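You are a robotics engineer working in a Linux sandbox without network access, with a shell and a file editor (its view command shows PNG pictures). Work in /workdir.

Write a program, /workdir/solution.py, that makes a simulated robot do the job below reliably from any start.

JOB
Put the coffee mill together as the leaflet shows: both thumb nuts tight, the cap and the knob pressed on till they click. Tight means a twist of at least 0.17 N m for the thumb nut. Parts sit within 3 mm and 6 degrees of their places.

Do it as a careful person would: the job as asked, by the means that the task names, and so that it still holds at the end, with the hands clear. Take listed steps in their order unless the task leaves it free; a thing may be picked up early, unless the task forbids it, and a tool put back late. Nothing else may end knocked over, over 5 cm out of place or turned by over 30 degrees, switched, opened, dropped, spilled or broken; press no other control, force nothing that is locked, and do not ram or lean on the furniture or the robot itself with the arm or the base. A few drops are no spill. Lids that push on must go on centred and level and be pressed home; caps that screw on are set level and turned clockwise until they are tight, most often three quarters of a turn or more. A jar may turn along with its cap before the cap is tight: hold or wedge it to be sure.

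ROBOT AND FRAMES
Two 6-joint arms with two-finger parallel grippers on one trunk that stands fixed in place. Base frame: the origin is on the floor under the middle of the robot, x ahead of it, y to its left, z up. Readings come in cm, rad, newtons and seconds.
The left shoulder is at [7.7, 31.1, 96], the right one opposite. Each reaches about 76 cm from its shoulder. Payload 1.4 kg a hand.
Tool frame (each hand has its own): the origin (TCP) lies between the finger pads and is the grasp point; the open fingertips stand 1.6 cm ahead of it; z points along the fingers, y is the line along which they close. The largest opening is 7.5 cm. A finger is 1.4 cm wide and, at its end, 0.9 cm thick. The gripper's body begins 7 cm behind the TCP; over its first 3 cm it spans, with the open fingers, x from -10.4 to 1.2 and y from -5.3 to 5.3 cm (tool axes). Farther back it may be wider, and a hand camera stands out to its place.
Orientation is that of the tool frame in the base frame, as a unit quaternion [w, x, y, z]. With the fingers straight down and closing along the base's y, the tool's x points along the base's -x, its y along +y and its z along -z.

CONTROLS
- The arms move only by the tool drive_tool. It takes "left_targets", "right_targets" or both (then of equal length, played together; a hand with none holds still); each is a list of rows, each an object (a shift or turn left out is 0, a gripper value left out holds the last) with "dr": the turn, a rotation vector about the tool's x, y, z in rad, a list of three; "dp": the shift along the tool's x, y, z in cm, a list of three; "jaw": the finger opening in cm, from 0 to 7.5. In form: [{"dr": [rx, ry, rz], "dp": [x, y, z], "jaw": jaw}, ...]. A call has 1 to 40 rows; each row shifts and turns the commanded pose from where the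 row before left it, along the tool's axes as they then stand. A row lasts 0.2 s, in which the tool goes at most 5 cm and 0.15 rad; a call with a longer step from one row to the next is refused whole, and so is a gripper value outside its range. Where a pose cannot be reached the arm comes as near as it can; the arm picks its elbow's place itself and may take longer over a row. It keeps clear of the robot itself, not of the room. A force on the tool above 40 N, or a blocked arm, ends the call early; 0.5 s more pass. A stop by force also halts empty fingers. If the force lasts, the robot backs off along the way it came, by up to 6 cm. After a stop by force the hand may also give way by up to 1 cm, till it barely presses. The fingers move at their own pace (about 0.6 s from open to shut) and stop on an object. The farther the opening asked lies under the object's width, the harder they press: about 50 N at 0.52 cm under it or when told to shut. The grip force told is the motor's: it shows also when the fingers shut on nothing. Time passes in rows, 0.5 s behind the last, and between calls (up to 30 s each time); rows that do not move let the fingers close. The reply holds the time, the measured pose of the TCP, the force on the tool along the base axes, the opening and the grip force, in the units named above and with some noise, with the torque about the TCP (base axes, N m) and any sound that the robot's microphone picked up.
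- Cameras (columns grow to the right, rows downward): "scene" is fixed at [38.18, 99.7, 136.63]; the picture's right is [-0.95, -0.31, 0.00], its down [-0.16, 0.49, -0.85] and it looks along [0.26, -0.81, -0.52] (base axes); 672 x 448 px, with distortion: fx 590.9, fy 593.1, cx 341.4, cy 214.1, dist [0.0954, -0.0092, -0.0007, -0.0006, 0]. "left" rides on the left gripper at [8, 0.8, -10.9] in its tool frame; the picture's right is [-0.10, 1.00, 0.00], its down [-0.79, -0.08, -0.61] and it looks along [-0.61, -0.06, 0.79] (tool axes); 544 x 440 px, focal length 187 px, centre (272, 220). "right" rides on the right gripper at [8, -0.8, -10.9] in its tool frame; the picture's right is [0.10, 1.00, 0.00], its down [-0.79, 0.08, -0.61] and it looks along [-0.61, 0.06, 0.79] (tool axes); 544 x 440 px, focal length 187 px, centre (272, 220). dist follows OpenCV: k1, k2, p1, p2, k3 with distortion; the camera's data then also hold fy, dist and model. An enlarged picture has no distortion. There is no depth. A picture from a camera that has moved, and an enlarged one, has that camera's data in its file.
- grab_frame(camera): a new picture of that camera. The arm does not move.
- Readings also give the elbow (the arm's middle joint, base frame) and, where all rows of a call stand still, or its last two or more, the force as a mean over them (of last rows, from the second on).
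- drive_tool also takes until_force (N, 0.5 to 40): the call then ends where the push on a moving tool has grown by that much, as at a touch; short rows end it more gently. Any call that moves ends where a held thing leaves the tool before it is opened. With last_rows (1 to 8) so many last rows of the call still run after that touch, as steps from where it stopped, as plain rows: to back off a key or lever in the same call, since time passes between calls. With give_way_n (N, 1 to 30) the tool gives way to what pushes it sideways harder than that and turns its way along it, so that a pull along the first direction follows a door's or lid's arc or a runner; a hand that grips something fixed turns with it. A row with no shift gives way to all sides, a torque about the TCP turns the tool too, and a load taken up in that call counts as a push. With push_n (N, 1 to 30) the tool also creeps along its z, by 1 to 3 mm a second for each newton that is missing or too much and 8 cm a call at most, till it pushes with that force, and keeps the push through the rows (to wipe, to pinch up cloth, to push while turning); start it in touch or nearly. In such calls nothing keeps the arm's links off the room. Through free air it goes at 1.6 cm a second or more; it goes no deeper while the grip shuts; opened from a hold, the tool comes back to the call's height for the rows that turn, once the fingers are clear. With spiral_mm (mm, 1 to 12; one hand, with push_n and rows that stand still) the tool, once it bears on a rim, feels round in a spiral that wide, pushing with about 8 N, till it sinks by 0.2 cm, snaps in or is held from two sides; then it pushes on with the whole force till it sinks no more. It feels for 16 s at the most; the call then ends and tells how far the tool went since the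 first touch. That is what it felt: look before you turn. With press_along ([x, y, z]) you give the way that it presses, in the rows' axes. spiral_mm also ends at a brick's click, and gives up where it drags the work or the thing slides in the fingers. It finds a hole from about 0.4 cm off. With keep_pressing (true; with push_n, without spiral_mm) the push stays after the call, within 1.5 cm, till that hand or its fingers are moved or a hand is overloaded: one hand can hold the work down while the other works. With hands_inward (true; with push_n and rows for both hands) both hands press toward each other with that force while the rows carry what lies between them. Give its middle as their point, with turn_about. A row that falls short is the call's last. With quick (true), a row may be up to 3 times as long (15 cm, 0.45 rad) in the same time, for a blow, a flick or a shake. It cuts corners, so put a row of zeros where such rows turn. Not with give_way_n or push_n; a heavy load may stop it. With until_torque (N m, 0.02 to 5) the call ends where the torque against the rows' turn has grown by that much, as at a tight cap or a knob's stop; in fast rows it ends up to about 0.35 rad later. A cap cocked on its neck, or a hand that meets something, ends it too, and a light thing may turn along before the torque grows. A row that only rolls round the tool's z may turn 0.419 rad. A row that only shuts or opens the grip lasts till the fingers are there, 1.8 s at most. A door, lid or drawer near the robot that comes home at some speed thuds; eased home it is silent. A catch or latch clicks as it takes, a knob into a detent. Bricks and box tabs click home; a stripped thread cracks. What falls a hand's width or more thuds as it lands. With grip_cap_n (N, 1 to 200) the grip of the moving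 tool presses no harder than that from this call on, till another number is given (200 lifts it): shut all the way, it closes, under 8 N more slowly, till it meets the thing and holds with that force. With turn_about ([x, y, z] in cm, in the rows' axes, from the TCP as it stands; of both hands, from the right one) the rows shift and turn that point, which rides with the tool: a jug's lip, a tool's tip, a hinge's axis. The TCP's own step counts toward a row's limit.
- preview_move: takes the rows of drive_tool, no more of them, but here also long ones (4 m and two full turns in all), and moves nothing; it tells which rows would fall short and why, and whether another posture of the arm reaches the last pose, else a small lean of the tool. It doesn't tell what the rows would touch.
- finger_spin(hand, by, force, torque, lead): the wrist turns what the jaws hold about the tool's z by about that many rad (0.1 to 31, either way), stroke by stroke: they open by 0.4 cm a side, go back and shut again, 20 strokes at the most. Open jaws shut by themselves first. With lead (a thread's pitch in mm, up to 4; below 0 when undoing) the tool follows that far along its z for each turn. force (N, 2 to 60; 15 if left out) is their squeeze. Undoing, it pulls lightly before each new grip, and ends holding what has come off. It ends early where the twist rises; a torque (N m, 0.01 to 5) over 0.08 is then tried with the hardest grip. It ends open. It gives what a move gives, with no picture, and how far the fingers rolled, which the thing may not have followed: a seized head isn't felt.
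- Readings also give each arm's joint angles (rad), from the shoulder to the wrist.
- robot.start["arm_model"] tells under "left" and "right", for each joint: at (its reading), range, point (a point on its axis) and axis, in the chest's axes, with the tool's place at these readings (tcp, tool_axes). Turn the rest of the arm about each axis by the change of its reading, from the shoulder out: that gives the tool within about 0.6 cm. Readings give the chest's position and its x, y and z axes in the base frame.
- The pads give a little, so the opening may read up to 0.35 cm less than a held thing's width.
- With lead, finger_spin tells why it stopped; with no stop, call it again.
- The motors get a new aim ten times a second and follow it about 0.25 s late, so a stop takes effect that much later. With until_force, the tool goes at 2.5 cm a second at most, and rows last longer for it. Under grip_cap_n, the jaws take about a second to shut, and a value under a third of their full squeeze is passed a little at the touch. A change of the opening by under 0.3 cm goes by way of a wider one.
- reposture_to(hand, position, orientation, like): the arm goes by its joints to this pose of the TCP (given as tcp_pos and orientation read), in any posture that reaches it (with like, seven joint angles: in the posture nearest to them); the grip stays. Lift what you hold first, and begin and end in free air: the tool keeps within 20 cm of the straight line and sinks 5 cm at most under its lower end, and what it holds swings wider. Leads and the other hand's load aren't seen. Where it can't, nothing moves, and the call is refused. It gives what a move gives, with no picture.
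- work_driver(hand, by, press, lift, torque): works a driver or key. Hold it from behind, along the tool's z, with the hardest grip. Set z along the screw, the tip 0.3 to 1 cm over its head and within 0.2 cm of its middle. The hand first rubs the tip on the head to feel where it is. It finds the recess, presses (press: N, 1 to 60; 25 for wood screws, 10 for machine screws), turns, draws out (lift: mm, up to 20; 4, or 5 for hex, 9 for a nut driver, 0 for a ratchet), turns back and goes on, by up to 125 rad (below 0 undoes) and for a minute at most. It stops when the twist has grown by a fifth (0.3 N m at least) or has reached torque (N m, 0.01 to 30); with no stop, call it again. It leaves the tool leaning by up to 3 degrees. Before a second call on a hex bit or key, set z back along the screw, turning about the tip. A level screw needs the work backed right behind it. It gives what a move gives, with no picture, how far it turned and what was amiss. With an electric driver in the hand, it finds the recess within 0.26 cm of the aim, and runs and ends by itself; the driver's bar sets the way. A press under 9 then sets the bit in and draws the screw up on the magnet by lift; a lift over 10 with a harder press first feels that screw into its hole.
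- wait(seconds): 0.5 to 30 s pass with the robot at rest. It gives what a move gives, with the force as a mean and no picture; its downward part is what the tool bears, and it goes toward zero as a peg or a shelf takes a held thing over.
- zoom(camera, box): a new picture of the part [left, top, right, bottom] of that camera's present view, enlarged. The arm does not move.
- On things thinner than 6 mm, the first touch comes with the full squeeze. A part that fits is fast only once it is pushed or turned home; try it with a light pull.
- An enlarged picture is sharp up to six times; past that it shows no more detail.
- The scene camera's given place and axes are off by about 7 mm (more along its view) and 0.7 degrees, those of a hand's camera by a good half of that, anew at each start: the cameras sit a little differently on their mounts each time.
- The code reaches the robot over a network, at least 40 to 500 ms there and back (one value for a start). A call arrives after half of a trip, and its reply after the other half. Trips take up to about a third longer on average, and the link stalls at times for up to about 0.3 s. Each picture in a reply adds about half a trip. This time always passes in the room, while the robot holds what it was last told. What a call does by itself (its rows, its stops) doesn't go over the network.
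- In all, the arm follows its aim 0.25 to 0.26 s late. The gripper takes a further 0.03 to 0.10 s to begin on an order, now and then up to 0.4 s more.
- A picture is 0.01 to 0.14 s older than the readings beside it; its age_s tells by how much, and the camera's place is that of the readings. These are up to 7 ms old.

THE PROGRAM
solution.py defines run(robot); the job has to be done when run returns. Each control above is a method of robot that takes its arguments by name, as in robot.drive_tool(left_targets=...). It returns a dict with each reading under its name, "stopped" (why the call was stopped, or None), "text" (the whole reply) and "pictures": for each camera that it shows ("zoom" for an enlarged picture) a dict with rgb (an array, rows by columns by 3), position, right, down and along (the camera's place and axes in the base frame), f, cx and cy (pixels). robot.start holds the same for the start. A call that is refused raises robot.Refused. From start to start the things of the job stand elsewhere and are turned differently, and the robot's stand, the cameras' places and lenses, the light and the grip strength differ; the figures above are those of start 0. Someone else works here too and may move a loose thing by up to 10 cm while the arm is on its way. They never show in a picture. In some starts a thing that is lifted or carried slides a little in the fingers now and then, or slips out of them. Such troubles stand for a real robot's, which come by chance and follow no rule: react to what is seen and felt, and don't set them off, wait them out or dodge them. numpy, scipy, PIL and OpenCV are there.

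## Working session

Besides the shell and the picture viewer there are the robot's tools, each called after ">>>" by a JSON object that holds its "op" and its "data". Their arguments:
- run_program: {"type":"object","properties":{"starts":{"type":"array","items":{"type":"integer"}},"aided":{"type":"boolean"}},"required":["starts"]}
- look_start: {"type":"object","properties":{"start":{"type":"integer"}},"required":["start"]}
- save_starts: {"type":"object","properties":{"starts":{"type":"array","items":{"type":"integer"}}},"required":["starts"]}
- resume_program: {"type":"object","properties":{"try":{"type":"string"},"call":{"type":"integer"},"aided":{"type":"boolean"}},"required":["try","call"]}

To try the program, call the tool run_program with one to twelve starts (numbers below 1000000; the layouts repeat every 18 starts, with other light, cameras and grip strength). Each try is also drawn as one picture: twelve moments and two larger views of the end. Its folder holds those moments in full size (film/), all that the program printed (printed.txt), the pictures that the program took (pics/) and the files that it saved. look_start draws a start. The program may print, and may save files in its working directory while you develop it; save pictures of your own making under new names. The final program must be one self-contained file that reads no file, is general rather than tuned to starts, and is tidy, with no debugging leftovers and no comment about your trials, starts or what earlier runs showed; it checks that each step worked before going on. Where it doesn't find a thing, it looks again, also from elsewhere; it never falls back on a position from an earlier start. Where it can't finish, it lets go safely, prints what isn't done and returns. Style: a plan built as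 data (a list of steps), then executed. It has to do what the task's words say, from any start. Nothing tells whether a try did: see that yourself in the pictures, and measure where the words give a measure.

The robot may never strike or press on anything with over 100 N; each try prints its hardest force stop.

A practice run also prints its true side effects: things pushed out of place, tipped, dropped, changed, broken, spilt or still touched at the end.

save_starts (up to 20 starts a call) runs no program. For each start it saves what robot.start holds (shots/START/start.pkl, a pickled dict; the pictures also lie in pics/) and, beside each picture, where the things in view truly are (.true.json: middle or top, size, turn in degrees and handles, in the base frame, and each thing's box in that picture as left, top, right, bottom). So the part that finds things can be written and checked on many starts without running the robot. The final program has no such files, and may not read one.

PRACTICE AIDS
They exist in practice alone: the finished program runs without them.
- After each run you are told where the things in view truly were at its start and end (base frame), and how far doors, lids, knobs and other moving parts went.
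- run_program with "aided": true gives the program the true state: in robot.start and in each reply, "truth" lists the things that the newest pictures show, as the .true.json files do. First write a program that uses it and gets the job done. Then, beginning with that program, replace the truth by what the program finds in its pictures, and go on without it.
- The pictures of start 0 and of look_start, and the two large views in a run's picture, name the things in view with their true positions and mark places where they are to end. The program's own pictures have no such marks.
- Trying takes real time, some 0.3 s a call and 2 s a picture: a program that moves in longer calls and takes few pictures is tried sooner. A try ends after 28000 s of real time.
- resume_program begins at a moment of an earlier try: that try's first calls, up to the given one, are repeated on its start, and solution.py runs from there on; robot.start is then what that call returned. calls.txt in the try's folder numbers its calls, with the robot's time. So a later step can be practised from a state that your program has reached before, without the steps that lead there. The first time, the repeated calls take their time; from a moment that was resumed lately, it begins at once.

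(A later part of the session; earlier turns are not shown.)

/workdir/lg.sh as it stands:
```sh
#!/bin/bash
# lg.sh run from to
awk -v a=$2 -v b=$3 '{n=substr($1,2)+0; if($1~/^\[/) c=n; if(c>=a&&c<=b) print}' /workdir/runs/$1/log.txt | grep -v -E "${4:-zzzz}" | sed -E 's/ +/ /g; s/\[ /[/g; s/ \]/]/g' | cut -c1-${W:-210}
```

```bash
cd /workdir; W=190 ./lg.sh 039_start133 1014 1135 "learn|play|creep|resync"
```

```text
[1014 1978s] CHECK setting ring True 0.05 0.7 [0.16 0.06 16.57 0.6 0.8 144.57]
[1014 1978s] STATE crank 1014
[1014 1978s] === STEP fit crank
[1014 1978s] pick crank left score -1.04 tilt 50 heads [-70.27 -82.27]
[1014 1978s] route right [[30.0, -42.0, 100.0]] cpu 0.5
[1015 1990s] route left [[41.0, -15.0, 82.0]] cpu 0.6
[1020 1998s] examine crank 0.67 [43.13 -19.36 75.39] -92.1 hue [0.06 -0.12]
[1025 2006s] settle 0.6 2 [0.11 -0.07 -0. 0.22 0.28 -0.25]
[1028 2009s] inspect 0.73 inhand [0.6 -0. 0.25 6.53 0.99 -18.72]
[1028 2009s] route left [[55.0, 10.0, 101.0], [55.0, 10.0, 97.0]] cpu 0.9
[1029 2018s] route right [[34.0, 4.0, 98.0]] cpu 0.4
[1035 2025s] inspect 0.83 inhand [0.62 -0.01 0.34 -1.63 -0.21 -18.66]
[1038 2025s] sight {'crank': [0.79, 0.8, 0.75], 'mill': [0.76], 'spindle': [0.57, 0.75, 0.64], 'hopper cover': [0.7, 0.81], 'setting ring': [0.67, 0.72]} inhand [0.71 -0.06 0.37 -4.26 0.5 -1
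[1038 2025s] route left [[55.0, 10.0, 97.0]] cpu 0.2
[1039 2036s] settle 1.0 0 [0.07 0. -0.5 0.5 -0.15 0.19]
[1043 2037s] sight {'crank': [0.51, 0.73, 0.76], 'mill': [0.76], 'spindle': [0.54, 0.68, 0.58], 'hopper cover': [0.69, 0.77], 'setting ring': [0.64, 0.71, 0.75]} inhand [0.71 -0.06 0.31 0.42
[1044 2044s] settle 0.5 1 [0.03 -0.02 0.06 0.34 -0.1 -0.38]
[1047 2047s] PRINT fit crank: the left arm does not reach that far
[1048 2049s] PUT crank [47.04 -16.25 74.5] lean 1 -> 0
[1048 2049s] route right [[30.0, -42.0, 100.0]] cpu 0.4
[1049 2055s] route left [[49.0, 13.0, 101.0], [46.0, -15.0, 78.0]] cpu 1.3
[1053 2062s] inspect 0.75 inhand [1.11 -0.07 0.25 2.77 -1.06 -18.46]
[1054 2067s] settle 0.6 0 [0.29 -0.03 0.14 -0.45 -0.22 0.3]
[1062 2075s] examine crank 0.71 [46.48 -15.91 74.46] -60.8 hue [0.06 -0.13]
[1062 2075s] STATE crank 1062
[1062 2075s] === STEP fit crank
[1062 2075s] pick crank left score -4.26 tilt 50 heads [-38.86 -84.37]
[1062 2075s] route left [[43.0, -13.0, 81.0]] cpu 0.4
[1065 2080s] examine crank 0.73 [46.67 -16.13 74.42] -61.2 hue [0.06 -0.12]
[1072 2090s] settle 0.6 5 [0.05 -0.09 -0.07 0.73 -0.15 0.47]
[1076 2094s] inspect 0.75 inhand [0.71 -0.01 0.06 4.94 -1.2 -20.29]
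[1076 2094s] route left [[48.0, 12.0, 102.0], [55.0, 10.0, 98.0]] cpu 1.3
[1077 2104s] route right [[35.0, 0.0, 98.0]] cpu 0.4
[1083 2110s] inspect 0.71 inhand [1.25 -0.06 0.01 2.47 0.96 -18.77]
[1086 2110s] sight {'crank': [0.56, 0.75, 0.64], 'mill': [0.74], 'spindle': [0.5, 0.73, 0.59], 'hopper cover': [0.74, 0.75], 'setting ring': [0.67, 0.73]} inhand [1.36 -0.06 0.02 1.25 1.58 -
[1089 2123s] settle 0.4 3 [-0.08 0. -0.01 0.12 0.5 -0.22]
[1093 2124s] sight {'crank': [0.59, 0.72, 0.56], 'mill': [0.74], 'spindle': [0.55, 0.66, 0.53], 'hopper cover': [0.65, 0.8], 'setting ring': [0.64, 0.67, 0.74]} inhand [1.29 -0.06 0.04 0.31 
[1096 2132s] settle 0.9 3 [-0.02 -0.01 -0.1 -0.32 -0.52 0.95]
[1099 2136s] PRINT fit crank: the left arm does not reach that far
[1100 2138s] PUT crank [47.04 -16.25 74.5] lean 1 -> 0
[1100 2138s] route right [[30.0, -42.0, 100.0]] cpu 0.4
[1101 2143s] route left [[49.0, 13.0, 101.0], [45.0, -15.0, 79.0]] cpu 0.9
[1104 2149s] inspect 0.72 inhand [1.36 -0.05 0.01 3.39 -0.42 -18.88]
[1107 2156s] settle 0.6 1 [-0.01 -0.05 0.18 0.11 -0.15 -0.2]
[1115 2164s] examine crank 0.68 [46.24 -15.47 74.41] -57.2 hue [0.06 -0.12]
[1115 2164s] STATE crank 1115
[1115 2164s] === STEP fit crank
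[1115 2164s] pick crank left score -4.94 tilt 50 heads [-35.17 -84.5]
[1115 2164s] route left [[43.0, -13.0, 81.0]] cpu 0.5
[1120 2171s] examine crank 0.69 [46.37 -15.6 74.4] -57.4 hue [0.06 -0.13]
[1123 2176s] settle 0.8 1 [-0.16 0.01 -0.09 0.29 0.56 -0.25]
[1126 2180s] inspect 0.79 inhand [0.31 -0.01 0.04 4.59 -0.98 -18.11]
[1126 2180s] route left [[48.0, 12.0, 102.0], [55.0, 10.0, 98.0]] cpu 1.3
[1127 2189s] route right [[34.0, 4.0, 98.0]] cpu 0.5
[1133 2196s] inspect 0.79 inhand [-0.06 0.01 0.09 0.74 0.59 -18.08]
```

```bash
cd /workdir; cat src/i_hands.py; cat src/j_fit.py
```

```text
# ---------------------------------------------------------------- handling parts

GRIP_FORCE = 40


def carrying(arm, T):
    """The tool pose that has the held part at T."""
    return T @ inv(arm.held.T)


class Handler(Scout):
    """Picks parts up, keeps track of them in the fingers and puts them down."""

    def reach_for(self, arm, part, hold, jaw):
        """Brings the open fingers round a part, looking at it once more on the way."""
        self.travel(arm, poised(part.T @ hold), OPEN if not part.seat else jaw)
        self.orient(arm)
        first, ray = part.T, unit(part.place - part.seen_from)
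        for depth in (0, 0.9, -0.9, 1.8, -1.8):
            part.T = shifted(first, depth * ray)
            if self.examine(arm, part, 0.6) > (GOOD_MATCH - 0.05 if depth else 0.5):
                break
        else:
            part.T = first
            if not part.seat:
                self.parts.remove(part)
            raise Trouble(f"the {part.name} is not where it was")
        target = part.T @ hold
        arm.move(shifted(backed(target, 1.5), 0.5 * UP), jaw=jaw, step=2)
        arm.move(shifted(target, 0.1 * UP), step=0.7)
        arm.settle(target, 0.2, 0.13, 1.5, apply(arm.T, FINGER_CORNER))

    def grip(self, part, grasp):
        arm, part.T, part.width = grasp.arm, grasp.source, part.kind.width_in(grasp.hold, part.toppled)
        self.reach_for(arm, part, grasp.hold, grasp.jaw)
        if not -0.42 < arm.shut(GRIP_FORCE) - part.width < 0.35:
            arm.open(grasp.jaw)
            self.withdraw(arm)
            raise Trouble(f"the fingers did not get hold of the {part.name}")
        part.attach(arm.tool)
        arm.held = part
        part.T = shifted(part.T, (0, -apply(part.T @ grasp.hold, FINGER_PAD)[1], 0))

    def pick(self, part, grasp):
        self.grip(part, grasp)
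        grasp.arm.move(shifted(grasp.arm.T, LIFT), step=1.2)
        self.inspect(grasp.arm)

    @staticmethod
    def in_hand(part, slide):
        """What is known of a held part: the pads centre it and keep it parallel, but it may slide and swing between them."""
        about = part.T @ pose(part.kind.grip)
        to_tool = np.kron(np.eye(2), part.T[:3, :3])
        to_tool[:3, 3:] = np.cross(np.eye(3), about[:3, 3] - part.T[:3, 3]).T @ part.T[:3, :3]
        return part.T, to_tool.T @ spread([slide, 0.06, slide], [2, 10 * slide, 2]) @ to_tool

    def inspect(self, arm):
        """Finds from an enlarged picture how the part sits in the fingers, unless other things hide it."""
        part, first = arm.held, arm.held.T
        if share_in_sight(arm.camera.place, part, [body for body in self.solids if body is not part]) < 0.6:
            return
        picture = arm.picture(apply(part.world, part.shape.middle), part.shape.reach + 0.8)
        down = unit(-arm.T[2, :3] * (1, 0, 1))
        ahead, grip = np.cross((0, 1, 0), down), apply(first, part.kind.grip)

        def attempt():
            moved = part.T is not first
            fit = Fit([(picture, part)], {part: self.in_hand(part, 0.25)}, self.screens, 0.35)
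            return fit.match(part) - 0.03 * moved, fit

        slides = [0 * down, 0.45 * down, 0.9 * down, -0.5 * down, 0.6 * ahead, -0.6 * ahead]
        starts = [shifted(turned(first, (0, swing * DEG, 0), grip), slide) for slide in slides for swing in (0, 12, -12)]
        starts += [T for swing in (0, 6, -6) for T in part.kind.swung(turned(first, (0, swing * DEG, 0), grip))[1:]]
        best_of(part, [first] + starts[1:], attempt)

    def release(self, arm):
        part, arm.held = arm.held, None
        with contextlib.suppress(Slipped):
            arm.relax()
        part.attach(None)
        arm.follow([arm.T], part.width + SNUG, free=False)
        self.withdraw(arm)

    @staticmethod
    def withdraw(arm):
        """Draws the open fingers back, or out by another way if they are caught."""
        for way in (-arm.T[:3, 2], UP, arm.T[:3, 1], -arm.T[:3, 1], -arm.T[:3, 2]):
            first = arm.T
            if arm.joints_for(shifted(first, 1.5 * way), arm.q) is None:
                continue
            arm.move(shifted(first, 1.5 * way), step=0.8, free=False)
            if gap_between(first, arm.T)[:3] @ way > 0.5 or not arm.strained:
                break
            arm.relax()
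        else:
            raise Caught(f"the {arm.side} hand is caught")
        arm.move(shifted(backed(arm.T, 2.5), UP))
        arm.open()

    def put_down(self, arm, T):
        """Sets the held part down and looks at it; one that had toppled may end up any way round, and is searched for anew."""
        part = arm.held
        self.travel(arm, carrying(arm, shifted(T, LIFT)))
        self.orient(arm)
        self.inspect(arm)
        arm.move(carrying(arm, shifted(T, 0.4 * UP)), step=1)
        arm.settle(carrying(arm, shifted(T, 0.4 * UP)), 0.5, 0.3, 1.5, part.place)
        if apply(T, part.kind.skin)[:, 2].min() < TABLE + TRAY_FLOOR + 0.5:
            arm.follow([carrying(arm, shifted(T, 0.15 * UP)), carrying(arm, T)], free=False, push=-(1.5 + part.kind.weight) * UP)
        self.release(arm)
        if not part.toppled:
            part.T = pose(self.on_floor(part.place)[0], yaw_of(part.T))
            self.orient(arm)
        if part.toppled or self.examine(arm, part, 0.5) < 0.5:
            self.parts.remove(part)

    def has_room(self, part, T):
        return self.room(part.kind.skin, [shifted(T, 0.2 * UP)], self.obstacles(part)).min() > 0.15

    def set_aside(self, arm):
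        """Puts the held part down wherever there is room for it and for the hand."""
        part, obstacles = arm.held, self.obstacles(arm.held)
        stance = part.world[:3, :3] if part.toppled else np.eye(3)
        for spot in self.free_spots(part, self.arms):
            poses = [T for turn in yaws(0, 360, 15) if self.has_room(part, T := part.shape.resting(spot, turn @ stance))]
            comforts = [self.comfort(arm, [carrying(arm, shifted(T, rise)) for rise in (0.3 * UP, LIFT)],
                                     part.width + SNUG, obstacles) for T in poses]
            if max(comforts, default=-math.inf) > -2:
                return self.put_down(arm, poses[np.argmax(comforts)])
        raise Trouble(f"there is no room to put the {part.name} down")

    def relay(self, part, poses, goals=None):
        """Moves a part to the first of the poses that a hand can take it to, and another on to one of the goals; tells if it did."""
        sources = self.ways_to_lift(part, part.T)
        for T in poses:
            grasp = self.has_room(part, T) and self.best_grasp(sources, self.ways_to_lift(part, T, sources))
            if grasp and (goals is None or self.ways_to_lift(part, T, goals)):
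                self.pick(part, grasp)
                self.put_down(grasp.arm, grasp.goal)
                return True
        return False

    def stand_up(self, part):
        """Turns a toppled part as far upright as a hand can, near the robot, and lets it tip on to its foot.

        A flat part has to be turned past its edge in one go, for which the hand needs a little more height.
        """
        places = [(spot, arm.azimuth(spot) + turn * DEG) for arm in self.arms for spot in self.free_spots(part, [arm])[:4]
                  for turn in (0, 180)]
        leans, rise = np.unique((lean_of(part.T) / DEG - np.arange(5, 71, 5)).clip(0)), 0.0
        if part.kind.brim and leans[0] > 80:
            leans, rise = (70, 75, 80), 2.5
        poses = [part.shape.resting(spot + rise * UP, releaning(part.T, heading, lean * DEG))
                 for lean in leans for spot, heading in places]
        if not self.relay(part, poses + self.waystations(part)):
            self.parts.remove(part)
            raise Trouble(f"no hand can stand the {part.name} up")

    def waystations(self, part):
        """Poses on the trays for a part that one hand passes to the other, or takes anew from another side."""
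        if part.toppled:
            return [part.shape.resting(spot, releaning(part.T, arm.azimuth(spot) + turn * DEG, lean_of(part.T)))
                    for arm in self.arms for spot in self.free_spots(part, [arm])[:8] for turn in (0, 30, -30, 60, -60)
                    if norm((spot - part.place)[:2]) > 3]
        spots = self.free_spots(part, self.arms)[:12] if part.name != "spindle" else []
        return [pose(spot, yaw_of(part.T) + turn * DEG) for spot in spots for turn in (0, 35, -35, 70, -70)[:5 if part.kind.period > 90 else 1]]

    def fetch(self, kind, goal, way_out):
        """Gets a part into a hand that can also take it to a goal, first standing it up or moving it nearer if need be."""
        for _ in range(6):
            part = self.find(kind)
            if part.toppled and kind.name != "spindle":
                self.stand_up(part)
                continue
            sources = self.ways_to_lift(part, part.T)
            for picky in (True, False):
                goals = self.ways_to_hold(part, goal, way_out, SNUG, picky)
                if grasp := self.best_grasp(sources, goals):
                    self.pick(part, grasp)
                    return grasp.arm
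                if goals and self.relay(part, self.waystations(part), goals):
                    break
            else:
                self.parts.remove(part)
                break
        raise Trouble(f"no hand can take the {kind.name} to its place")


# ---------------------------------------------------------------- putting the mill together

@dataclass(frozen=True)
class Seat:
    """Where a part belongs. Distances are in cm along the way in, counted back from the seat."""

    part: str
    guide: str          # the thing in whose frame the position is given
    position: tuple
    clear: float        # from here on the part touches nothing
    mouth: float        # here the close fit begins
    loose: float = 0.0  # it slides as far as here, and has to be pushed, pressed or screwed on the rest of the way
    rock: float = 0.0   # degrees, by which it is turned to and fro where it catches
    way: tuple = (0, 0, -1)
    nose: tuple = (0, 0, 0)     # the point of the part that goes in first


class Fitter(Handler):
    """Takes parts to their seats."""

    def mounted(self, name):
        return next(body for body in self.solids if body.name == name)

    def guide(self, seat):
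        return self.mounted(seat.guide)

    def part_in(self, seat):
        return next((part for part in self.parts if part.seat is seat), None)

    def way(self, seat):
        return self.guide(seat).world[:3, :3] @ seat.way

    def at(self, seat, distance, like=None):
        """The part's pose at a distance from its seat; of those that look the same, the one turned most like a pose."""
        T = self.guide(seat).world @ pose(np.subtract(seat.position, np.multiply(distance, seat.way)))
        if like is None:
            return T
        turn, period = yaw_of(inv(T) @ like), KINDS[seat.part].period * DEG
        return T @ pose(turn=turn - wrap(turn, period) if period else turn)

    def distance(self, part, seat):
        return float((self.at(seat, 0)[:3, 3] - part.place) @ self.way(seat))

    def before(self, part, seat):
        """Whether a part is on the line into a seat, and not far from it."""
        distance = self.distance(part, seat)
        return distance < seat.clear + 3 and norm(part.place - self.at(seat, distance)[:3, 3]) < 2

    def measure(self, part, seat, pictures, starts, prior, width):
        """Fits a part, the thing that it goes on and both hands to pictures, from the best of several first poses."""
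        guide = self.guide(seat)
        marks = [part, self.mill] + [body for body in self.parts
                                     if body is not part and guide is not self.mill and guide in (body, body.parent)]
        priors = {hand.tool: hand.prior() for hand in self.arms}
        if guide is not self.mill:
            priors[guide] = guide.T, spread(0.05, [1, 1, 3])

        def attempt():
            fit = Fit(list(itertools.product(pictures, marks)), {**priors, part: prior()}, self.screens, width)
            return fit.match(part), fit

        match, fit = best_of(part, starts, attempt, list(priors))
        for hand in self.arms:
            hand.learn(fit)
        return match

    def sight(self, arm, seat):
        """Measures with both cameras where the held part is, and the thing that it goes on."""
        part = arm.held
        point = apply(part.world, seat.nose) + self.way(seat) * np.clip(self.distance(part, seat) - seat.mouth - 1, -1, 1)
        radius = max(3.2, 1.1 * part.shape.reach * (part.name != "spindle"))
        if part.name == "crank":
            point = apply(part.world, part.shape.middle)
        pictures = [arm.picture()] + [hand.picture(point, radius + 1.5 * (hand is not arm)) for hand in self.arms]
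        if seat.guide == "crank":
            self.find_crank(pictures + [arm.other.picture(self.guide(seat).place, 10)])
        if self.measure(part, seat, pictures, part.kind.swung(part.T), lambda: self.in_hand(part, 0.15), 0.45) < 0.3:
            raise Trouble(f"the {part.name} is not to be made out in the fingers")

    def find_crank(self, pictures):
        """Finds where the mounted crank points, since it turns at a light touch."""
        spindle, crank = self.mounted("spindle"), self.mounted("crank")

        def attempt():
            fit = Fit([(picture, crank) for picture in pictures], {spindle: (spindle.T, spread(0.05, [1, 1, 4]))}, self.screens, 0.5)
            return fit.match(crank), fit

        first, match = spindle.T, attempt()[0]
        turns = [first @ pose(turn=angle * DEG) for angle in range(0, 360, 6)]
        if match > 0.45 or best_of(spindle, turns, attempt)[0] < max(0.5, match + 0.15):
            spindle.T = first

    def straighten(self):
        """Takes the spindle to stand upright in its bearing, as it does when a hand leads it there."""
        spindle = self.mounted("spindle")
        spindle.T = pose(spindle.T[:3, 3] * UP, yaw_of(spindle.T))

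    def present(self, arm, seat):
        """Carries the held part to just before the mouth of its seat."""
        part, obstacles, jaw = arm.held, self.obstacles(arm.held), arm.held.width + SNUG

        def merits(twin):
            ends = [carrying(arm, self.at(seat, distance, twin)) for distance in (seat.loose, seat.clear + 2)]
            room = self.room(hand_points(round(jaw, 1)), ends, obstacles).min()
            return [self.comfort(arm, ends, jaw, obstacles, picky) for picky in (True, False)] + [self.comfort(arm, ends, jaw, []) + 15 * room]

        like = max(part.kind.twins(self.at(seat, 0)), key=merits)

        def tool(distance):
            return carrying(arm, self.at(seat, distance, like))

        def nose():
            return apply(part.world, seat.nose)

        self.make_way(arm, [tool(seat.loose)])
        self.travel(arm, tool(seat.clear + 2))
        self.watch(arm.other, part, [tool(seat.loose), tool(seat.mouth + 0.5)])
        with contextlib.suppress(Trouble):
            self.orient(arm)
        self.inspect(arm)
        self.sight(arm, seat)
        if size_of(gap_between(arm.T, tool(seat.clear + 2))) > 1.5:
            self.travel(arm, tool(seat.clear + 2))
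        arm.settle(tool(seat.clear + 1.6), 0.2, 0.5, 1.5, nose(), self.way(seat))
        if seat.clear > seat.mouth:
            arm.move(tool(seat.mouth + 3), step=1.5)
            arm.settle(tool(seat.mouth + 2.5), 0.15, 0.5, 1.0, nose(), self.way(seat))
        arm.move(tool(seat.mouth + 0.75), step=0.6)

    def insert(self, arm, seat):
        """Lines the held part up and slides it in. Where it catches, it draws back a little and lines it up anew."""
        part, like = arm.held, arm.held.world
        for attempt in range(7):
            self.sight(arm, seat)
            if part.seat and seat.guide == "spindle":
                self.straighten()
            way = self.way(seat)
            aside = 0.08 * (attempt > 1) * rot(way * 2.5 * attempt) @ self.mill.T[:3, 0]

            def tool(distance):
                return shifted(carrying(arm, self.at(seat, distance, like)), aside)

            if not part.seat and abs(way[2]) < 0.5:
                arm.settle(tool(seat.mouth + 0.4), 0.07, 0.25, 1.0, apply(part.world, seat.nose), way)
            elif not part.seat and not arm.dip(tool(seat.mouth), apply(part.world, seat.nose), way):
                arm.move(tool(seat.mouth + 1.5), tool(seat.mouth + 0.75), step=0.6)
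                continue
            force, sweep = part.kind.weight * abs(way[2]) + 2.5, min(0.25 + 0.06 * attempt, 0.35 if seat.guide == "spindle" else 0.5)
            left = seat.loose + self.feed(arm, tool(seat.loose), way, force, sweep, seat.rock * DEG)
            if left < seat.loose + 0.3 and not self.on_course(arm, seat):
                left = seat.mouth
            part.seat = seat if left < max(seat.mouth - 0.9, seat.loose + 0.3) else None
            if left < seat.loose + 0.3 or (attempt > 1 and left < seat.mouth - 1.5 and seat.guide == "spindle"):
                return
            arm.move(tool(left + 0.5 if part.seat else seat.mouth + 0.7), step=0.5, free=False)
        raise Trouble(f"the {part.name} does not go in")

    def on_course(self, arm, seat):
        """Whether the held part has gone in with the hand, and has neither slid up in the fingers nor passed beside its seat."""
        part, way = arm.held, self.way(seat)
        if seat.mouth - seat.loose < 1:
            self.inspect(arm)
        gap = gap_between(self.at(seat, seat.loose, part.world), part.world)
        return -0.55 < gap[:3] @ way < 0.7 and norm(np.cross(gap[3:], way)) < 12 * DEG

    @staticmethod
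    def feed(arm, home, way, force, sweep=0.15, rock=0.0):
        """Moves the tool leg by leg to a pose and tells what is left of the way.

        Where it is held up, it pushes lightly and feels round in a spiral as wide as the sweep, turning to and fro.
        """
        def left():
            return float((home[:3, 3] - arm.T[:3, 3]) @ way)

        arm.brace(shifted(arm.T, way))
        leg = 0.8
        while left() > 0.35:
            before = left()
            goal, leg = max(0.15, before - leg), 1.2
            arm.move(shifted(home, -goal * way), step=0.45, free=False)
            if left() > goal + 0.45 or left() > before - 0.1:
                before, across = left(), unit(np.cross(way, (1, 0.3, 0.2)))
                here, pivot = shifted(home, -before * way), (arm.held or arm.tool).place
                arm.follow([shifted(turned(here, rock * math.sin(4 * a) * way, pivot), sweep * math.sin(a) * rot(7 * a * way) @ across)
                            for a in np.linspace(0, math.pi, 30)], free=False, push=force * way)
                if left() > before - 0.25:
                    return left()
        arm.follow([shifted(home, -0.5 * left() * way)] * 2, free=False, push=force * way)
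        return left()

    def locate(self, arm, part, seat, far):
        """Looks along the way into a seat, out to a distance, for a part that no hand holds; tells if it is there."""
        way, shape, like = self.way(seat), part.shape, part.world
        middle = apply(self.at(seat, far / 2, like), shape.middle)
        self.orient(arm)
        pictures = [hand.picture(middle, shape.reach + far / 2 + 0.5) for hand in self.arms]
        distances = np.arange(0, far, 0.08)
        part.T = self.at(seat, far / 2, like)
        outlines = [outline for picture in pictures if len(outline := Outline(picture, part, self.screens)) > 10]
        scores = sum(len(outline) * outline.scores(np.outer(far / 2 - distances, way), 0.1) for outline in outlines)
        starts = [T for distance in {0.0, seat.loose, distances[np.argmax(scores)]} for T in part.kind.swung(self.at(seat, distance, like))]
        return self.measure(part, seat, [arm.picture()] + pictures, starts, lambda: (part.T, spread(0.15, 3)), 0.35) > 0.45

    def take_hold(self, part, seat):
        """Grips a part that is already on its way into its seat."""
        ways = self.ways_to_hold(part, part.T, self.way(seat) * (self.distance(part, seat) - seat.loose))
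        grasp = self.best_grasp(ways, ways)
        if grasp is None:
            raise Trouble(f"no hand can get at the {part.name}")
        self.grip(part, grasp)
        return grasp.arm

    def bring(self, seat):
        """Slides a part into a seat, from wherever it is, and tells the arm that holds it."""
        arm = next((arm for arm in self.arms if arm.held), None)
        if arm is None and self.part_in(seat):
            arm = self.take_hold(self.part_in(seat), seat)
        elif arm is None:
            arm = self.fetch(KINDS[seat.part], self.at(seat, seat.loose), -self.way(seat) * (seat.clear - seat.loose + 2))
        if not arm.held.seat:
            self.present(arm, seat)
        self.insert(arm, seat)
        return arm

    def within(self, part, seat, distance):
        return self.distance(part, seat) < 1.2 * distance + 0.33

    def confirm(self, arm, part, seat, distance):
        """Checks that a part which has been let go is within a distance of its seat, from elsewhere if need be."""
        first = part.world
        far = float(np.clip(self.distance(part, seat), seat.loose, seat.clear)) + 0.6
        for again, hand in enumerate((arm, arm, arm.other)):
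            part.T = first
            if again:
                self.watch(hand, part)
            if self.locate(hand, part, seat, seat.clear if again == 2 else far):
                break
        else:
            self.parts.remove(part)
            raise Trouble(f"the {part.name} is not to be seen in its place")
        part.seat = seat
        if not self.within(part, seat, distance):
            raise Trouble(f"the {part.name} is {self.distance(part, seat) - distance:.1f} cm short of its place")
```

```bash
cd /workdir; cat src/d_arm.py; W=220 ./lg.sh 039_start133 1038 1049
```

```text
# ---------------------------------------------------------------- the arms

JOINTS = [0, 1, 3, 4, 5, 6]
TRAIL = np.array([0.28, 0.82, 0.61, 0.55, 0.38, 0.38]) * DEG   # by friction, each joint stays this far behind its aim
SCATTER = np.array([0.08, 0.2, 0.2, 0.2, 0.15, 0.15]) * DEG     # and comes to rest about this far off
STIFFNESS = np.array([80.0, 80.0, 80.0, 10.0, 10.0, 10.0])      # N m per rad
ELBOW_STRAIGHT, ELBOW_STEADY = 0.24, 0.95   # an arm that is stretched farther than the second angle sways


class Trouble(Exception):
    """A step did not go as planned."""


class Slipped(Trouble):
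    """What the fingers held has left them."""


class Blocked(Trouble):
    """An arm has stopped, since it fell too far behind its aim."""


class Caught(Exception):
    """A hand does not come free, so that any further move would drag things along."""


FAULTS = Trouble, ArithmeticError, LookupError, StopIteration, ValueError


def gap_between(T, target, point=None):
    """The shift of a point riding on T and the turn, both in base axes, that bring T to the target."""
    point = T[:3, 3] if point is None else point
    return np.r_[apply(target @ inv(T), point) - point, rotvec(target[:3, :3] @ T[:3, :3].T)]


def blend(a, b, share):
    gap = share * gap_between(a, b)
    return pose(a[:3, 3] + gap[:3], rot(gap[3:]) @ a[:3, :3])


def eased(count):
    """Shares of a way, one for each row, that start and end slowly."""
    shares = np.arange(1, count + 1) / count
    return shares - 0.6 * np.sin(2 * math.pi * shares) / (2 * math.pi)


def size_of(gap, lever=20.0):
    return max(norm(gap[:3]), lever * norm(gap[3:]))


def camera_pose(view):
    return pose(view["position"], Rotation.from_matrix(np.c_[view["right"], view["down"], view["along"]]).as_matrix())


def joint_change(J, gap):
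    """The small change of the joint angles that closes a gap at the tool."""
    weights = np.array([1, 1, 1, 20, 20, 20.0])
    J = weights[:, None] * J
    return np.linalg.solve(J.T @ J + 0.2 * np.eye(6), J.T @ (weights * gap))


class Linkage:
    """The arm's kinematics as its motors tell them."""

    def __init__(self, model, chest):
        self.zero = np.array(model["at"])[JOINTS]
        self.limits = np.array(model["range"])[JOINTS].T
        self.limits[0, 2] = ELBOW_STRAIGHT + 0.15
        self.pivots = np.array(model["point"])[JOINTS] + chest
        self.axes = np.array([unit(model["axis"][k]) for k in JOINTS])
        self.tool = pose(np.add(model["tcp"], chest), Rotation.from_matrix(np.transpose(model["tool_axes"])).as_matrix())

    def unfold(self, q):
        """The tool's pose, and the pivots and axes of the joints."""
        T, pivots, axes = np.eye(4), [], []
        for pivot, axis, angle in zip(self.pivots, self.axes, q - self.zero):
            pivots.append(T[:3, :3] @ pivot + T[:3, 3])
            axes.append(T[:3, :3] @ axis)
            R = rot(axis * angle)
            T = T @ pose(pivot - R @ pivot, R)
        return T @ self.tool, np.array(pivots), np.array(axes)

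    def forward(self, q):
        """The tool's pose, and its Jacobian about the TCP in base axes."""
        T, pivots, axes = self.unfold(q)
        return T, np.c_[np.cross(axes, T[:3, 3] - pivots), axes].T

    def skeleton(self, q):
        """Points along the middle of the forearm, the hand and its camera."""
        T, pivots, _ = self.unfold(q)
        hand = apply(T, [(-4.4, 0, z) for z in (-24, -19, -14, -9)] + [(-1, 0, -3), (1, 0, -11), (6, 0, -12)])
        return np.vstack([np.linspace(pivots[2], pivots[3], 7), hand])

    def ease(self, q):
        """The least angle that a joint has left before its limit."""
        return float(min((q - self.limits[0]).min(), (self.limits[1] - q).min()))


class Calibration:
    """Learns from pictures how the tool's true pose differs from the one that the motors tell.

    A Kalman filter over the arm's footing, its joints' offsets and play, the tool's seat, and a local rest that fades.
    """

    PIVOT = np.array([45.0, 0.0, 85.0])
    LOCAL = np.r_[[0.12] * 3, [0.17 * DEG] * 3]

    def __init__(self, linkage):
        self.linkage = linkage
        self.state = np.zeros(30)
        self.covariance = np.diag(np.r_[2, 2, 1, np.array([0.7, 1.2, 3, 0.5, 1, 1.5, 2.3, 1.5, 2.8]) * DEG,
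                                        np.array([0.05, 0.15, 0.1, 0.1, 0.05, 0.05]) * DEG,
                                        [0.25] * 3, [0.4 * DEG] * 3, self.LOCAL] ** 2)

    def predict(self, q, slack=0.0):
        footing, offsets, play, seat, local = self.state.reshape(5, 6)
        T, J = self.linkage.forward(q + offsets + play * slack)
        T = shifted(turned(T @ from_twist(seat), footing[3:], self.PIVOT), footing[:3] + local[:3])
        return turned(T, local[3:], T[:3, 3]), J

    def features(self, q, slack):
        """How the tool's pose, along its own axes, depends on the state."""
        T, J = self.predict(q, slack)
        footing, back = np.eye(6), np.kron(np.eye(2), T[:3, :3].T)
        footing[:3, 3:] = np.cross(np.eye(3), T[:3, 3] - self.PIVOT).T
        return np.hstack([back @ footing, back @ J, back @ (J * slack), np.eye(6), back])

    def doubt(self, q, slack):
        F = self.features(q, slack)
        return F @ self.covariance @ F.T + np.linalg.inv(spread(0.02, 0.04))

    def fade(self, distance):
        keep = np.r_[np.ones(24), np.full(6, math.exp(-distance / 25))]
        self.state *= keep
        self.covariance = self.covariance * np.outer(keep, keep) + np.diag((1 - keep ** 2) * np.r_[np.zeros(24), self.LOCAL] ** 2)

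    def learn(self, q, slack, seen, covariance):
        doubt = self.doubt(q, slack)
        gain = self.covariance @ self.features(q, slack).T @ np.linalg.inv(doubt)
        self.covariance = self.covariance - gain @ (doubt - covariance) @ gain.T
        for _ in range(2):
            self.state += gain @ to_twist(inv(self.predict(q, slack)[0]) @ seen)


class Arm:
    """One arm with its hand and camera. All poses that it takes and tells are true ones, not those of the motors."""

    def __init__(self, robot, side):
        self.robot, self.side, self.other, self.held = robot, side, None, None
        start = robot.start
        self.linkage = Linkage(start["arm_model"][side], np.array(start["chest position"]))
        self.calibration = Calibration(self.linkage)
        self.base = self.linkage.pivots[0]
        self.tool = Body(side + " tool")
        self.fingers = Body(side + " fingers", parent=self.tool)
        self.palm = Body(side + " palm", PALM, parent=self.tool)
        self.q = self.aim = np.array(start[side + "_joint angles"])[JOINTS]
        self.sag, self.trail, self.jaw = np.zeros(6), TRAIL.copy(), None
        self.run = math.inf     # the length of the shifts that the motors have summed up since they were told a pose outright
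        self.take(start)
        self.aim = self.q.copy()
        view = start["pictures"][side]
        self.mount = inv(self.linkage.forward(self.q)[0]) @ camera_pose(view)
        self.camera = Body(side + " camera", None, self.mount, self.tool)
        self.lens = Picture(view, self.camera)

    def take(self, reply):
        q = np.array(reply[self.side + "_joint angles"])[JOINTS]
        T, J = self.linkage.forward(q)
        q = q + J[:3].T @ np.linalg.solve(J[:3] @ J[:3].T + 200 * np.eye(3), reply[self.side + "_tcp_pos"] - T[:3, 3])
        self.calibration.fade(size_of(J @ (q - self.q)))
        self.note(q)
        self.force = np.array(reply[self.side + "_wrist_force"])
        self.torque = np.array(reply[self.side + "_ft_torque"])
        jaw = float(np.clip(reply[self.side + "_grip_width"], 0, OPEN))
        if self.jaw is None or abs(jaw - self.jaw) > 0.06:
            self.jaw, self.fingers.shape = jaw, hand_shape(jaw)

    def note(self, q):
        self.q = q
        self.tool.T = self.calibration.predict(q, self.slack)[0]

    @property
    def T(self):
        return self.tool.T

    @property
    def lag(self):
        """How far the joints are behind their aims, beyond what the load explains."""
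        return self.aim - self.q - self.give(self.q)

    @property
    def slack(self):
        return np.clip(self.lag / self.trail, -1, 1)

    @property
    def strained(self):
        """Whether some joint is farther behind its aim than friction explains."""
        return bool((np.abs(self.lag) > self.trail + np.array([0.6, 1.0, 1.1, 1.4, 1.0, 1.0]) * DEG).any())

    def azimuth(self, point):
        return math.atan2(point[1] - self.base[1], point[0] - self.base[0])

    def gap_to_other(self, q, other_q=None):
        """Roughly the room between this arm at these joint angles and the other one."""
        theirs = self.other.linkage.skeleton(self.other.q if other_q is None else other_q)
        return float(np.linalg.norm(self.linkage.skeleton(q)[:, None] - theirs, axis=2).min()) - 10

    def prior(self):
        return self.calibration.predict(self.q, self.slack)[0], np.linalg.inv(self.calibration.doubt(self.q, self.slack))

    def learn(self, fit):
        self.calibration.learn(self.q, self.slack, self.T, np.linalg.inv(fit.information(self.tool)))
        self.note(self.q)

    def joints_for(self, target, q=None):
        """The joint angles that put the tool at the target, or None."""
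        q = np.array([-self.azimuth(target[:3, 3]), 0.6, 1.3, 0.7, 1.57, 0]) if q is None else q
        last = np.inf
        for _ in range(30):
            T, J = self.calibration.predict(q)
            gap = gap_between(T, target)
            size = math.hypot(norm(gap[:3]), 20 * norm(gap[3:]))
            if size < 0.005:
                return q
            if size > 0.995 * last:
                break
            last, change = size, joint_change(J, gap)
            q = np.clip(q + change * min(1, 0.5 / np.abs(change).max()), *self.linkage.limits)
        return None

    def jacobian(self, point=None):
        J = self.calibration.predict(self.q)[1]
        if point is not None:
            J[:3] += np.cross(J[3:].T, point - self.T[:3, 3]).T
        return J

    def play(self, aims, jaw=None, jaw_first=False, **options):
        """Gives the motors these joint aims, one a row, and the fingers an opening: meanwhile, or first."""
        rows = [{"dp": [0, 0, 0]}] if jaw_first or not aims else []
        before, here = self.aim, self.linkage.forward(self.aim)[0]
        for aim in aims:
            there, first = self.linkage.forward(aim)[0], here
            length = size_of(gap_between(here, there), 33)
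            stretch = abs(aim[2] - self.aim[2]) * (aim[2] < ELBOW_STEADY)
            count, self.run = int(max(length / 4.8, stretch / 0.07)) + 1, self.run + length + 0.5
            for k in range(count):
                step = blend(first, there, (k + 1) / count)
                twist = to_twist(inv(here) @ step)
                rows.append({"dp": twist[:3].tolist(), "dr": twist[3:].tolist()})
                here = step
            self.aim = aim
        if jaw is not None:
            rows[0]["jaw"] = float(np.clip(jaw, 0, OPEN))
        for first in range(0, len(rows), 40):
            try:
                reply = self.robot.drive_tool(**{self.side + "_targets": rows[first:first + 40]}, **options)
            except self.robot.Refused as refusal:
                self.aim = before
                raise Trouble(f"a move of the {self.side} arm was refused: {refusal}") from refusal
            self.take(reply)
            self.other.take(reply)
            if self.held and re.search(r"heard:.*(snap|click)", reply["text"]):
                self.held.clicked = True
            stop = reply["stopped"] or next((line for line in reply["text"].splitlines() if "out of reach" in line), "")
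            if stop:
                self.aim, self.run = self.q.copy(), math.inf
            if "left the tool" in stop or (self.held and self.jaw < 0.35 * self.held.width):
                raise Slipped(f"the part slipped out of the {self.side} hand")
            if stop:
                raise (Blocked if "blocked" in stop else Trouble)(f"the {self.side} arm stopped: {stop}")
        return reply

    def resync(self):
        """In free air, tells the motors outright to stay where they are, since a long sum of shifts drifts from its aim."""
        aim = self.q + self.give(self.q)
        if self.run > 90 and self.linkage.ease(aim) > 0.1:
            T = self.linkage.forward(aim)[0]
            with contextlib.suppress(self.robot.Refused):
                reply = self.robot.reposture_to(hand=self.side, position=T[:3, 3].tolist(), like=np.insert(aim, 2, 0).tolist(),
                                                orientation=np.roll(Rotation.from_matrix(T[:3, :3]).as_quat(), 1).tolist())
                self.aim, self.run = aim, 0.0
                self.take(reply)

    def follow(self, poses, jaw=None, free=True, push=(0, 0, 0), **options):
        """Passes through the poses, aiming ahead of each joint by what holds it back.

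        free: it touches nothing, so that its lag tells its friction; push: a force (N, base axes) that it is to exert.
        """
        lead = self.slack
        if free:
            self.resync()
        aims, q, mark, way = [], self.q, self.q, np.zeros(6)
        for target in poses:
            q = self.joints_for(target, q)
            if q is None:
                raise Trouble(f"the {self.side} arm does not reach that far")
            moved = np.abs(q - mark) > 0.6 * SCATTER
            way, mark = np.where(moved, np.sign(q - mark), way), np.where(moved, q, mark)
            aims.append(q + self.give(q, push) + np.where(way, way, lead) * self.trail)
        reply = self.play(aims, jaw, **options)
        if free:
            surprise = np.clip(np.abs(way) * self.lag - way * self.trail, -2 * SCATTER, 2 * SCATTER)
            self.sag += 0.07 * surprise
            self.trail = np.clip(self.trail + 0.05 * way * surprise, 0.6 * TRAIL, 1.6 * TRAIL)
        return reply

    def give(self, q, push=(0, 0, 0)):
        """How far the soft joints give way when the fingertips bear their load and exert a force."""
        force = np.add(push, UP * (self.held.kind.weight if self.held else 0.0))
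        if not force.any():
            return self.sag
        T, J = self.calibration.predict(q)
        return self.sag + J.T @ np.r_[force, np.cross(T[:3, :3] @ (0, 0, 1.0), force)] / 100 / STIFFNESS

    def twist(self, point):
        """The torque (N m) on the tool about the vertical through a point."""
        return float(self.torque[2] + np.cross(self.T[:3, 3] - point, self.force)[2] / 100)

    def relax(self):
        """Stops pushing."""
        self.play([self.q + self.give(self.q)])

    def move(self, *waypoints, step=3.0, jaw=None, free=True):
        """Straight from waypoint to waypoint, by about a step (cm) a row, easing in and out."""
        poses = []
        for a, b in zip((self.T,) + waypoints, waypoints):
            poses += [blend(a, b, share) for share in eased(int(1.3 * size_of(gap_between(a, b)) / step) + 1)]
        return self.follow(poses, jaw, free)

    def settle(self, target, side, ahead, turn, point, way=UP, tries=8):
        """Nudges the fewest joints till a point on the tool is at its target; tells how many tolerances it is still off.

        It may stay off by side across the way and by ahead along it (cm), and by a turn (degrees).
        """
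        riding, weights = apply(inv(self.T), point), np.eye(6) / (turn * DEG)
        weights[:3, :3] = np.eye(3) / side + np.outer(way, way) * (1 / ahead - 1 / side)
        for attempt in range(tries + 1):
            point = apply(self.T, riding)
            gap = weights @ gap_between(self.T, target, point)
            miss = max(norm(gap[:3] - way * (gap[:3] @ way)), abs(gap[:3] @ way), norm(gap[3:]))
            if miss < 1 or attempt == tries or (attempt and self.strained):
                return miss
            J = weights @ self.jacobian(point)
            noise, options = ((J * SCATTER) ** 2).sum(0), []
            for chosen in np.array(list(itertools.product((False, True), repeat=6))[1:]):
                change = np.zeros(6)
                change[chosen] = np.linalg.solve(J[:, chosen].T @ J[:, chosen] + np.eye(chosen.sum()) * 100, J[:, chosen].T @ gap)
                options.append((norm(gap - J @ change) ** 2 + 0.5 * noise[chosen].sum() + 0.03 * chosen.sum(), change))
            self.nudge(min(options, key=lambda option: option[0])[1])

    def nudge(self, change):
        """Moves some joints by small angles and leaves the others stuck where they are."""
        way = np.sign(change)
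        lead = way * np.clip(way * self.lag, 0.85 * self.trail, self.trail + 3 * SCATTER)
        idle = np.clip(self.lag, -0.75 * self.trail, 0.75 * self.trail)
        return self.play([self.q + self.give(self.q) + np.where(way, change + lead, idle)])

    def brace(self, target):
        """Takes up the joints' friction in the directions toward a target, so that they will all start together."""
        q = self.joints_for(target, self.q)
        if q is not None:
            way = np.sign(q - self.q) * (np.abs(q - self.q) > 0.6 * SCATTER)
            self.play([np.where(way, self.q + self.give(self.q) + 0.75 * way * self.trail, self.aim)])

    def dip(self, target, point, way, gap=0.65, depth=0.4):
        """Lowers a point on the tool through its target by the shoulder alone, which keeps it exactly on one arc.

        Tells whether it could be lined up for that.
        """
        riding = apply(inv(self.T), point)
        rate = self.jacobian(point)[:, 1]
        per_cm, mark = 1 / (rate[:3] @ way), apply(target, riding)
        above = shifted(turned(target, -gap * per_cm * rate[3:], mark), -gap * per_cm * rate[:3])
        if self.settle(above, 0.06, 0.3, 1.2, point, unit(per_cm * rate[:3])) > 4:
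            return False
        self.nudge(np.eye(6)[1] * per_cm * max(0.1, depth + (mark - apply(self.T, riding)) @ way))
        return True

    def open(self, width=OPEN):
        self.play([], width)

    def shut(self, force):
        self.play([], 0, grip_cap_n=force)
        return self.jaw

    def shoot(self, point, radius):
        if point is None:
            return self.robot.grab_frame(camera=self.side)["pictures"][self.side]
        local, size = apply(inv(self.camera.world), point), self.lens.size
        half = size / 2 * np.clip(2 * self.lens.f * radius / max(local[2], 1.0) / size[1], 1 / 6, 1)
        middle = np.clip(self.lens.pixels(local), half, size - half)
        return self.robot.zoom(camera=self.side, box=np.r_[middle - half, middle + half].tolist())["pictures"]["zoom"]

    def picture(self, point=None, radius=0.0):
        """The camera's whole view, or an enlargement of what lies within a radius of a point, once the arm is at rest."""
        for _ in range(5):
            view = self.shoot(point, radius)
            T, J = self.linkage.forward(self.q)
            creep = gap_between(T, camera_pose(view) @ inv(self.mount))
            self.note(self.q + joint_change(J, creep))
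            if size_of(creep) < 0.14:
                break
            self.robot.wait(seconds=0.5)
        return Picture(view, self.camera)
[1038 2025s] learn left surprise [0.04 0.03 0.02] [-0.03 0.09 0.02] rest 0.003 {'crank': 0.77, 'mill': 0.76, 'spindle': 0.66, 'hopper cover': 0.73, 'setting ring': 0.71}
[1038 2025s] learn right surprise [-0.06 -0.02 -0.03] [0.05 -0.02 -0.02] rest 0.01 {'crank': 0.77, 'mill': 0.76, 'spindle': 0.66, 'hopper cover': 0.73, 'setting ring': 0.71}
[1038 2025s] sight {'crank': [0.79, 0.8, 0.75], 'mill': [0.76], 'spindle': [0.57, 0.75, 0.64], 'hopper cover': [0.7, 0.81], 'setting ring': [0.67, 0.72]} inhand [0.71 -0.06 0.37 -4.26 0.5 -18.54] part [0.16 0.22 22.05 -4
[1038 2025s] route left [[55.0, 10.0, 97.0]] cpu 0.2
[1039 2036s] play left 1 at [55.08 9.83 97.4] lag [0.26 0.8 -0.48 0.21 1. -0.04] sag [-0.03 -0.03 -0.12 0.03 -0.11 -0.05] F [-2.4 0.3 -2.3] jaw 2.03
[1039 2036s] settle 1.0 0 [0.07 0. -0.5 0.5 -0.15 0.19]
[1040 2037s] play left 3 at [55.23 9.88 96.] lag [0.21 -1.18 1.04 -0.7 0.47 0.35] sag [-0.02 -0.04 -0.11 0.01 -0.09 -0.03] F [1. 0. -0.4] jaw 2.03
[1041 2037s] creep left 0.08 elbow 47
[1043 2037s] creep right 0.09 elbow 91
[1043 2037s] learn left surprise [-0.01 0.08 -0.04] [-0.02 -0.06 0.07] rest 0.001 {'crank': 0.73, 'mill': 0.76, 'spindle': 0.63, 'hopper cover': 0.75, 'setting ring': 0.71}
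[1043 2037s] learn right surprise [0.03 -0.02 -0.01] [0.02 -0. -0.02] rest 0.006 {'crank': 0.73, 'mill': 0.76, 'spindle': 0.63, 'hopper cover': 0.75, 'setting ring': 0.71}
[1043 2037s] sight {'crank': [0.51, 0.73, 0.76], 'mill': [0.76], 'spindle': [0.54, 0.68, 0.58], 'hopper cover': [0.69, 0.77], 'setting ring': [0.64, 0.71, 0.75]} inhand [0.71 -0.06 0.31 0.42 0.37 -18.51] part [-0.01 0.24
[1044 2044s] play left 1 at [55.11 9.85 95.93] lag [0.12 -0.26 -0.46 1.25 -0.61 -0.65] sag [-0.02 -0.06 -0.08 -0.01 -0.09 -0.02] F [2.5 0.3 0.2] jaw 2.03
[1044 2044s] settle 0.5 1 [0.03 -0.02 0.06 0.34 -0.1 -0.38]
[1045 2045s] play left 1 at [55.09 9.85 95.65] lag [0.12 1.52 -0.45 0.34 -0.29 -0.1] sag [-0.02 -0.06 -0.08 -0.01 -0.09 -0.02] F [-0.5 -0.6 -0.1] jaw 2.03
[1046 2046s] play left 1 at [55.19 9.84 95.62] lag [-0.05 -0.49 0.11 0.21 -0.31 -0.26] sag [-0.02 -0.06 -0.08 -0.01 -0.09 -0.02] F [0.9 0.1 -0.2] jaw 2.03
[1047 2047s] play left 3 at [55.15 9.87 95.4] lag [0.17 1.67 -0.95 0.82 0.39 -0.65] sag [-0.02 -0.06 -0.08 -0.01 -0.09 -0.02] F [0.4 0.7 -0.7] jaw 2.03
[1047 2047s] PRINT fit crank: the left arm does not reach that far
[1048 2049s] play left 3 at [55.1 10.02 97.08] lag [-0.02 1.32 -2.04 1.23 0.38 -0.13] sag [-0.02 -0.06 -0.08 -0.01 -0.09 -0.02] F [-1.2 0.1 -1.5] jaw 2.03
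[1048 2049s] PUT crank [47.04 -16.25 74.5] lean 1 -> 0
[1048 2049s] route right [[30.0, -42.0, 100.0]] cpu 0.4
[1049 2055s] play right 21 at [30.02 -41.88 99.86] lag [-0.19 0.78 -0.79 0.65 -0.13 -0.17] sag [-0.01 -0.11 -0.1 -0.01 -0.02 0.03] F [-0.1 0.8 -0.6] jaw 7.49
[1049 2055s] route left [[49.0, 13.0, 101.0], [46.0, -15.0, 78.0]] cpu 1.3
```

```bash
cd /workdir; ls runs/039_start133 | head -30; cat ld.py; sed -n 1040,1052p runs/039_start133/calls.txt | cut -c1-200; cat devhook.py | head -120
```

```text
calls.txt
film
film.png
log.txt
ov
pics
printed.txt
solution.py
st
# exec(open('/workdir/ld.py').read()); b=load('027_start78',856)
import glob,sys,os
os.makedirs('/tmp/w',exist_ok=True); os.chdir('/tmp/w')
_src=''.join(open(f).read() for f in sorted(glob.glob('/workdir/src/*.py')))+'\nDEV_ARGS=[]\n'+open('/workdir/devhook.py').read()
exec(compile(_src,'solution_src','exec'))
def load(run,n): return load_state(f'/workdir/runs/{run}/st/{n}.pkl')
def locals_of():
    tb=sys.exc_info()[2]
    while tb.tb_next: tb=tb.tb_next
    return tb.tb_frame.f_locals
1040 2037.4 s drive_tool
1041 2037.8 s grab_frame
1042 2038.3 s zoom
1043 2038.9 s zoom
1044 2043.7 s drive_tool
1045 2044.8 s drive_tool
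1046 2045.8 s drive_tool
1047 2047.3 s drive_tool
1048 2048.8 s drive_tool
1049 2054.7 s drive_tool
1050 2057.1 s reposture_to
1051 2062.3 s drive_tool
1052 2062.7 s grab_frame
# ======== dev hooks
import pickle, time, sys, os, traceback, builtins
np.set_printoptions(precision=2,suppress=True,linewidth=200)
_log=open('log.txt','w'); _calls=[0]; _clock=[0.]
def LOG(*a): builtins.print(f'[{_calls[0]} {_clock[0]:.0f}s]',*a,file=_log,flush=True)
def print(*a): LOG('PRINT',*a); builtins.print(*a) if not str(a[0]).startswith(' ') and os.environ.get('REPLAY') is None and _say else None
_say=True
class Proxy:
    def __init__(s,robot):
        s._r=robot; s.start=robot.start; s.Refused=robot.Refused; s._f=open('replies.pkl','wb') if 'keep' in DEV_ARGS and not isinstance(robot,Replay) else None
        s._keep('start',{},robot.start)
    def _keep(s,name,kw,r):
        if not s._f: return
        r=dict(r); r['pictures']={k:{**v,'rgb':cv2.imencode('.png',v['rgb'],[cv2.IMWRITE_PNG_COMPRESSION,1])[1]} for k,v in r.get('pictures',{}).items()}
        pickle.dump((name,kw,r),s._f); s._f.flush()
    def __getattr__(s,name):
        def call(**kw):
            try: r=getattr(s._r,name)(**kw)
            except s.Refused as e: LOG('   TEXT refused',name,e); raise
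            _calls[0]+=1; _clock[0]=r.get('clock',_clock[0]); s._keep(name,kw,r)
            extra=[l for l in r.get('text','').split('\n') if not l.startswith(('left_','right_','clock','chest','left joints','right joints')) and l.strip()]
            if name in('drive_tool','reposture_to') and (extra or r.get('stopped')): LOG('   TEXT',extra,r.get('stopped'))
            return r
        return call
class Replay:
    class Refused(Exception): pass
        s.f=open(path,'rb'); s.start=s.next()[2]
    def next(s):
        name,kw,r=pickle.load(s.f)
        for v in r['pictures'].values(): v['rgb']=cv2.imdecode(v['rgb'],1)
        return name,kw,r
    def __getattr__(s,name):
        def call(**kw):
            n,_,r=s.next()
            if n!=name: raise SystemExit(f'replay diverged at {_calls[0]}: wanted {name}, had {n}')
            return r
        return call
def overlay(outlines,name,flip=True):
    pics=[]
    for o in outlines:
        if o.picture not in pics: pics.append(o.picture)
    ims=[]
    for p in pics:
        im=(255*np.clip(p.rgb[:,:,::-1]/max(60,np.quantile(p.rgb[::4,::4],.995)),0,1)**.65).astype(np.uint8).copy()
        for o in outlines:
            if o.picture is p:
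                t=o.misfit(Fit.noise(o)+.3)[1]
                for (u,v),tt in zip(o.project()[1],t): cv2.circle(im,(int(u*16),int(v*16)),13,(0,255,0) if tt>.5 else (255,0,255),-1,cv2.LINE_AA,4)
        ims.append(im[::-1,::-1])
    if ims:
        os.makedirs('ov',exist_ok=True); cv2.imwrite(f'ov/{_calls[0]:04d}_{name.replace(" ","_")}.jpg',np.hstack(ims),[cv2.IMWRITE_JPEG_QUALITY,88])
_last={}
_fit_init=Fit.__init__
def _fi(s,*a,**k): _fit_init(s,*a,**k); _last['fit']=s
Fit.__init__=_fi
def hook(cls,name,after):
    if not hasattr(cls,name): return
    f=getattr(cls,name)
    def g(s,*a,**k):
        t=time.process_time(); r=f(s,*a,**k); _last['cpu']=time.process_time()-t; after(s,r,*a,**k); return r
    setattr(cls,name,g)
_learn=Arm.learn
def _l(s,fit):
    before=s.prior()[0]; seen=s.T; _learn(s,fit); g=gap_between(before,seen)
    LOG('  learn',s.side,'surprise',g[:3],g[3:]/DEG,'rest',norm(gap_between(seen,s.T)[:3]).__round__(3),{b.name:round(fit.match(b),2) for b in fit.support})
    overlay(fit.outlines,'learn_'+s.side) if 'ovl' in DEV_ARGS else None
Arm.learn=_l
hook(Arm,'play',lambda s,r,aims,*a,**k:LOG('   play',s.side,len(aims),'at',s.T[:3,3],'lag',s.lag/DEG,'sag',s.sag/DEG,'F',s.force,'jaw',s.jaw))
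_settle=Arm.settle
def _s(s,target,side,ahead,turn,point,*a,**k):
    ride=apply(inv(s.T),point); n=_calls[0]; r=_settle(s,target,side,ahead,turn,point,*a,**k)
    LOG('  settle %.1f'%r,_calls[0]-n,gap_between(s.T,target,apply(s.T,ride))*[1,1,1,57.3,57.3,57.3]); return r
Arm.settle=_s
hook(Bench,'place_camera',lambda s,r,arm:LOG('camera',arm.side,arm.camera.T[:3,3],round(_last['fit'].match(arm.fingers),2)))
hook(Bench,'find_part',lambda s,r,arm,kind,*a,**k:LOG('find',kind.name,None if r is None else r.place,'cpu %.1f'%_last['cpu']))
def _ex(s,r,arm,part,*a,**k):
    f=_last['fit']; 
    if not f.outlines: return
    p=f.outlines[-1].picture; pts=apply(part.world,part.kind.skin); pts=pts[~part.shape.hides(apply(inv(part.world),p.camera.place),part.kind.skin)]
    LOG('  examine',part.name,round(r,2),part.place,round(yaw_of(part.world)/DEG,1),'hue',np.median(hues(p.read(p.smooth,p.project(pts)[None])[0]),axis=0)); overlay(f.outlines,'examine_'+part.name)
hook(Bench,'examine',_ex)
exec(open('/workdir/devmore.py').read())
_run=run
def run(robot):
    t=time.process_time()
    try: _run(Proxy(robot))
    except Exception: LOG(traceback.format_exc()); builtins.print(traceback.format_exc()[-130:])
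    LOG('cpu',time.process_time()-t)
if __name__=='__main__' and os.environ.get('REPLAY'): run(Replay(os.environ['REPLAY']))
```

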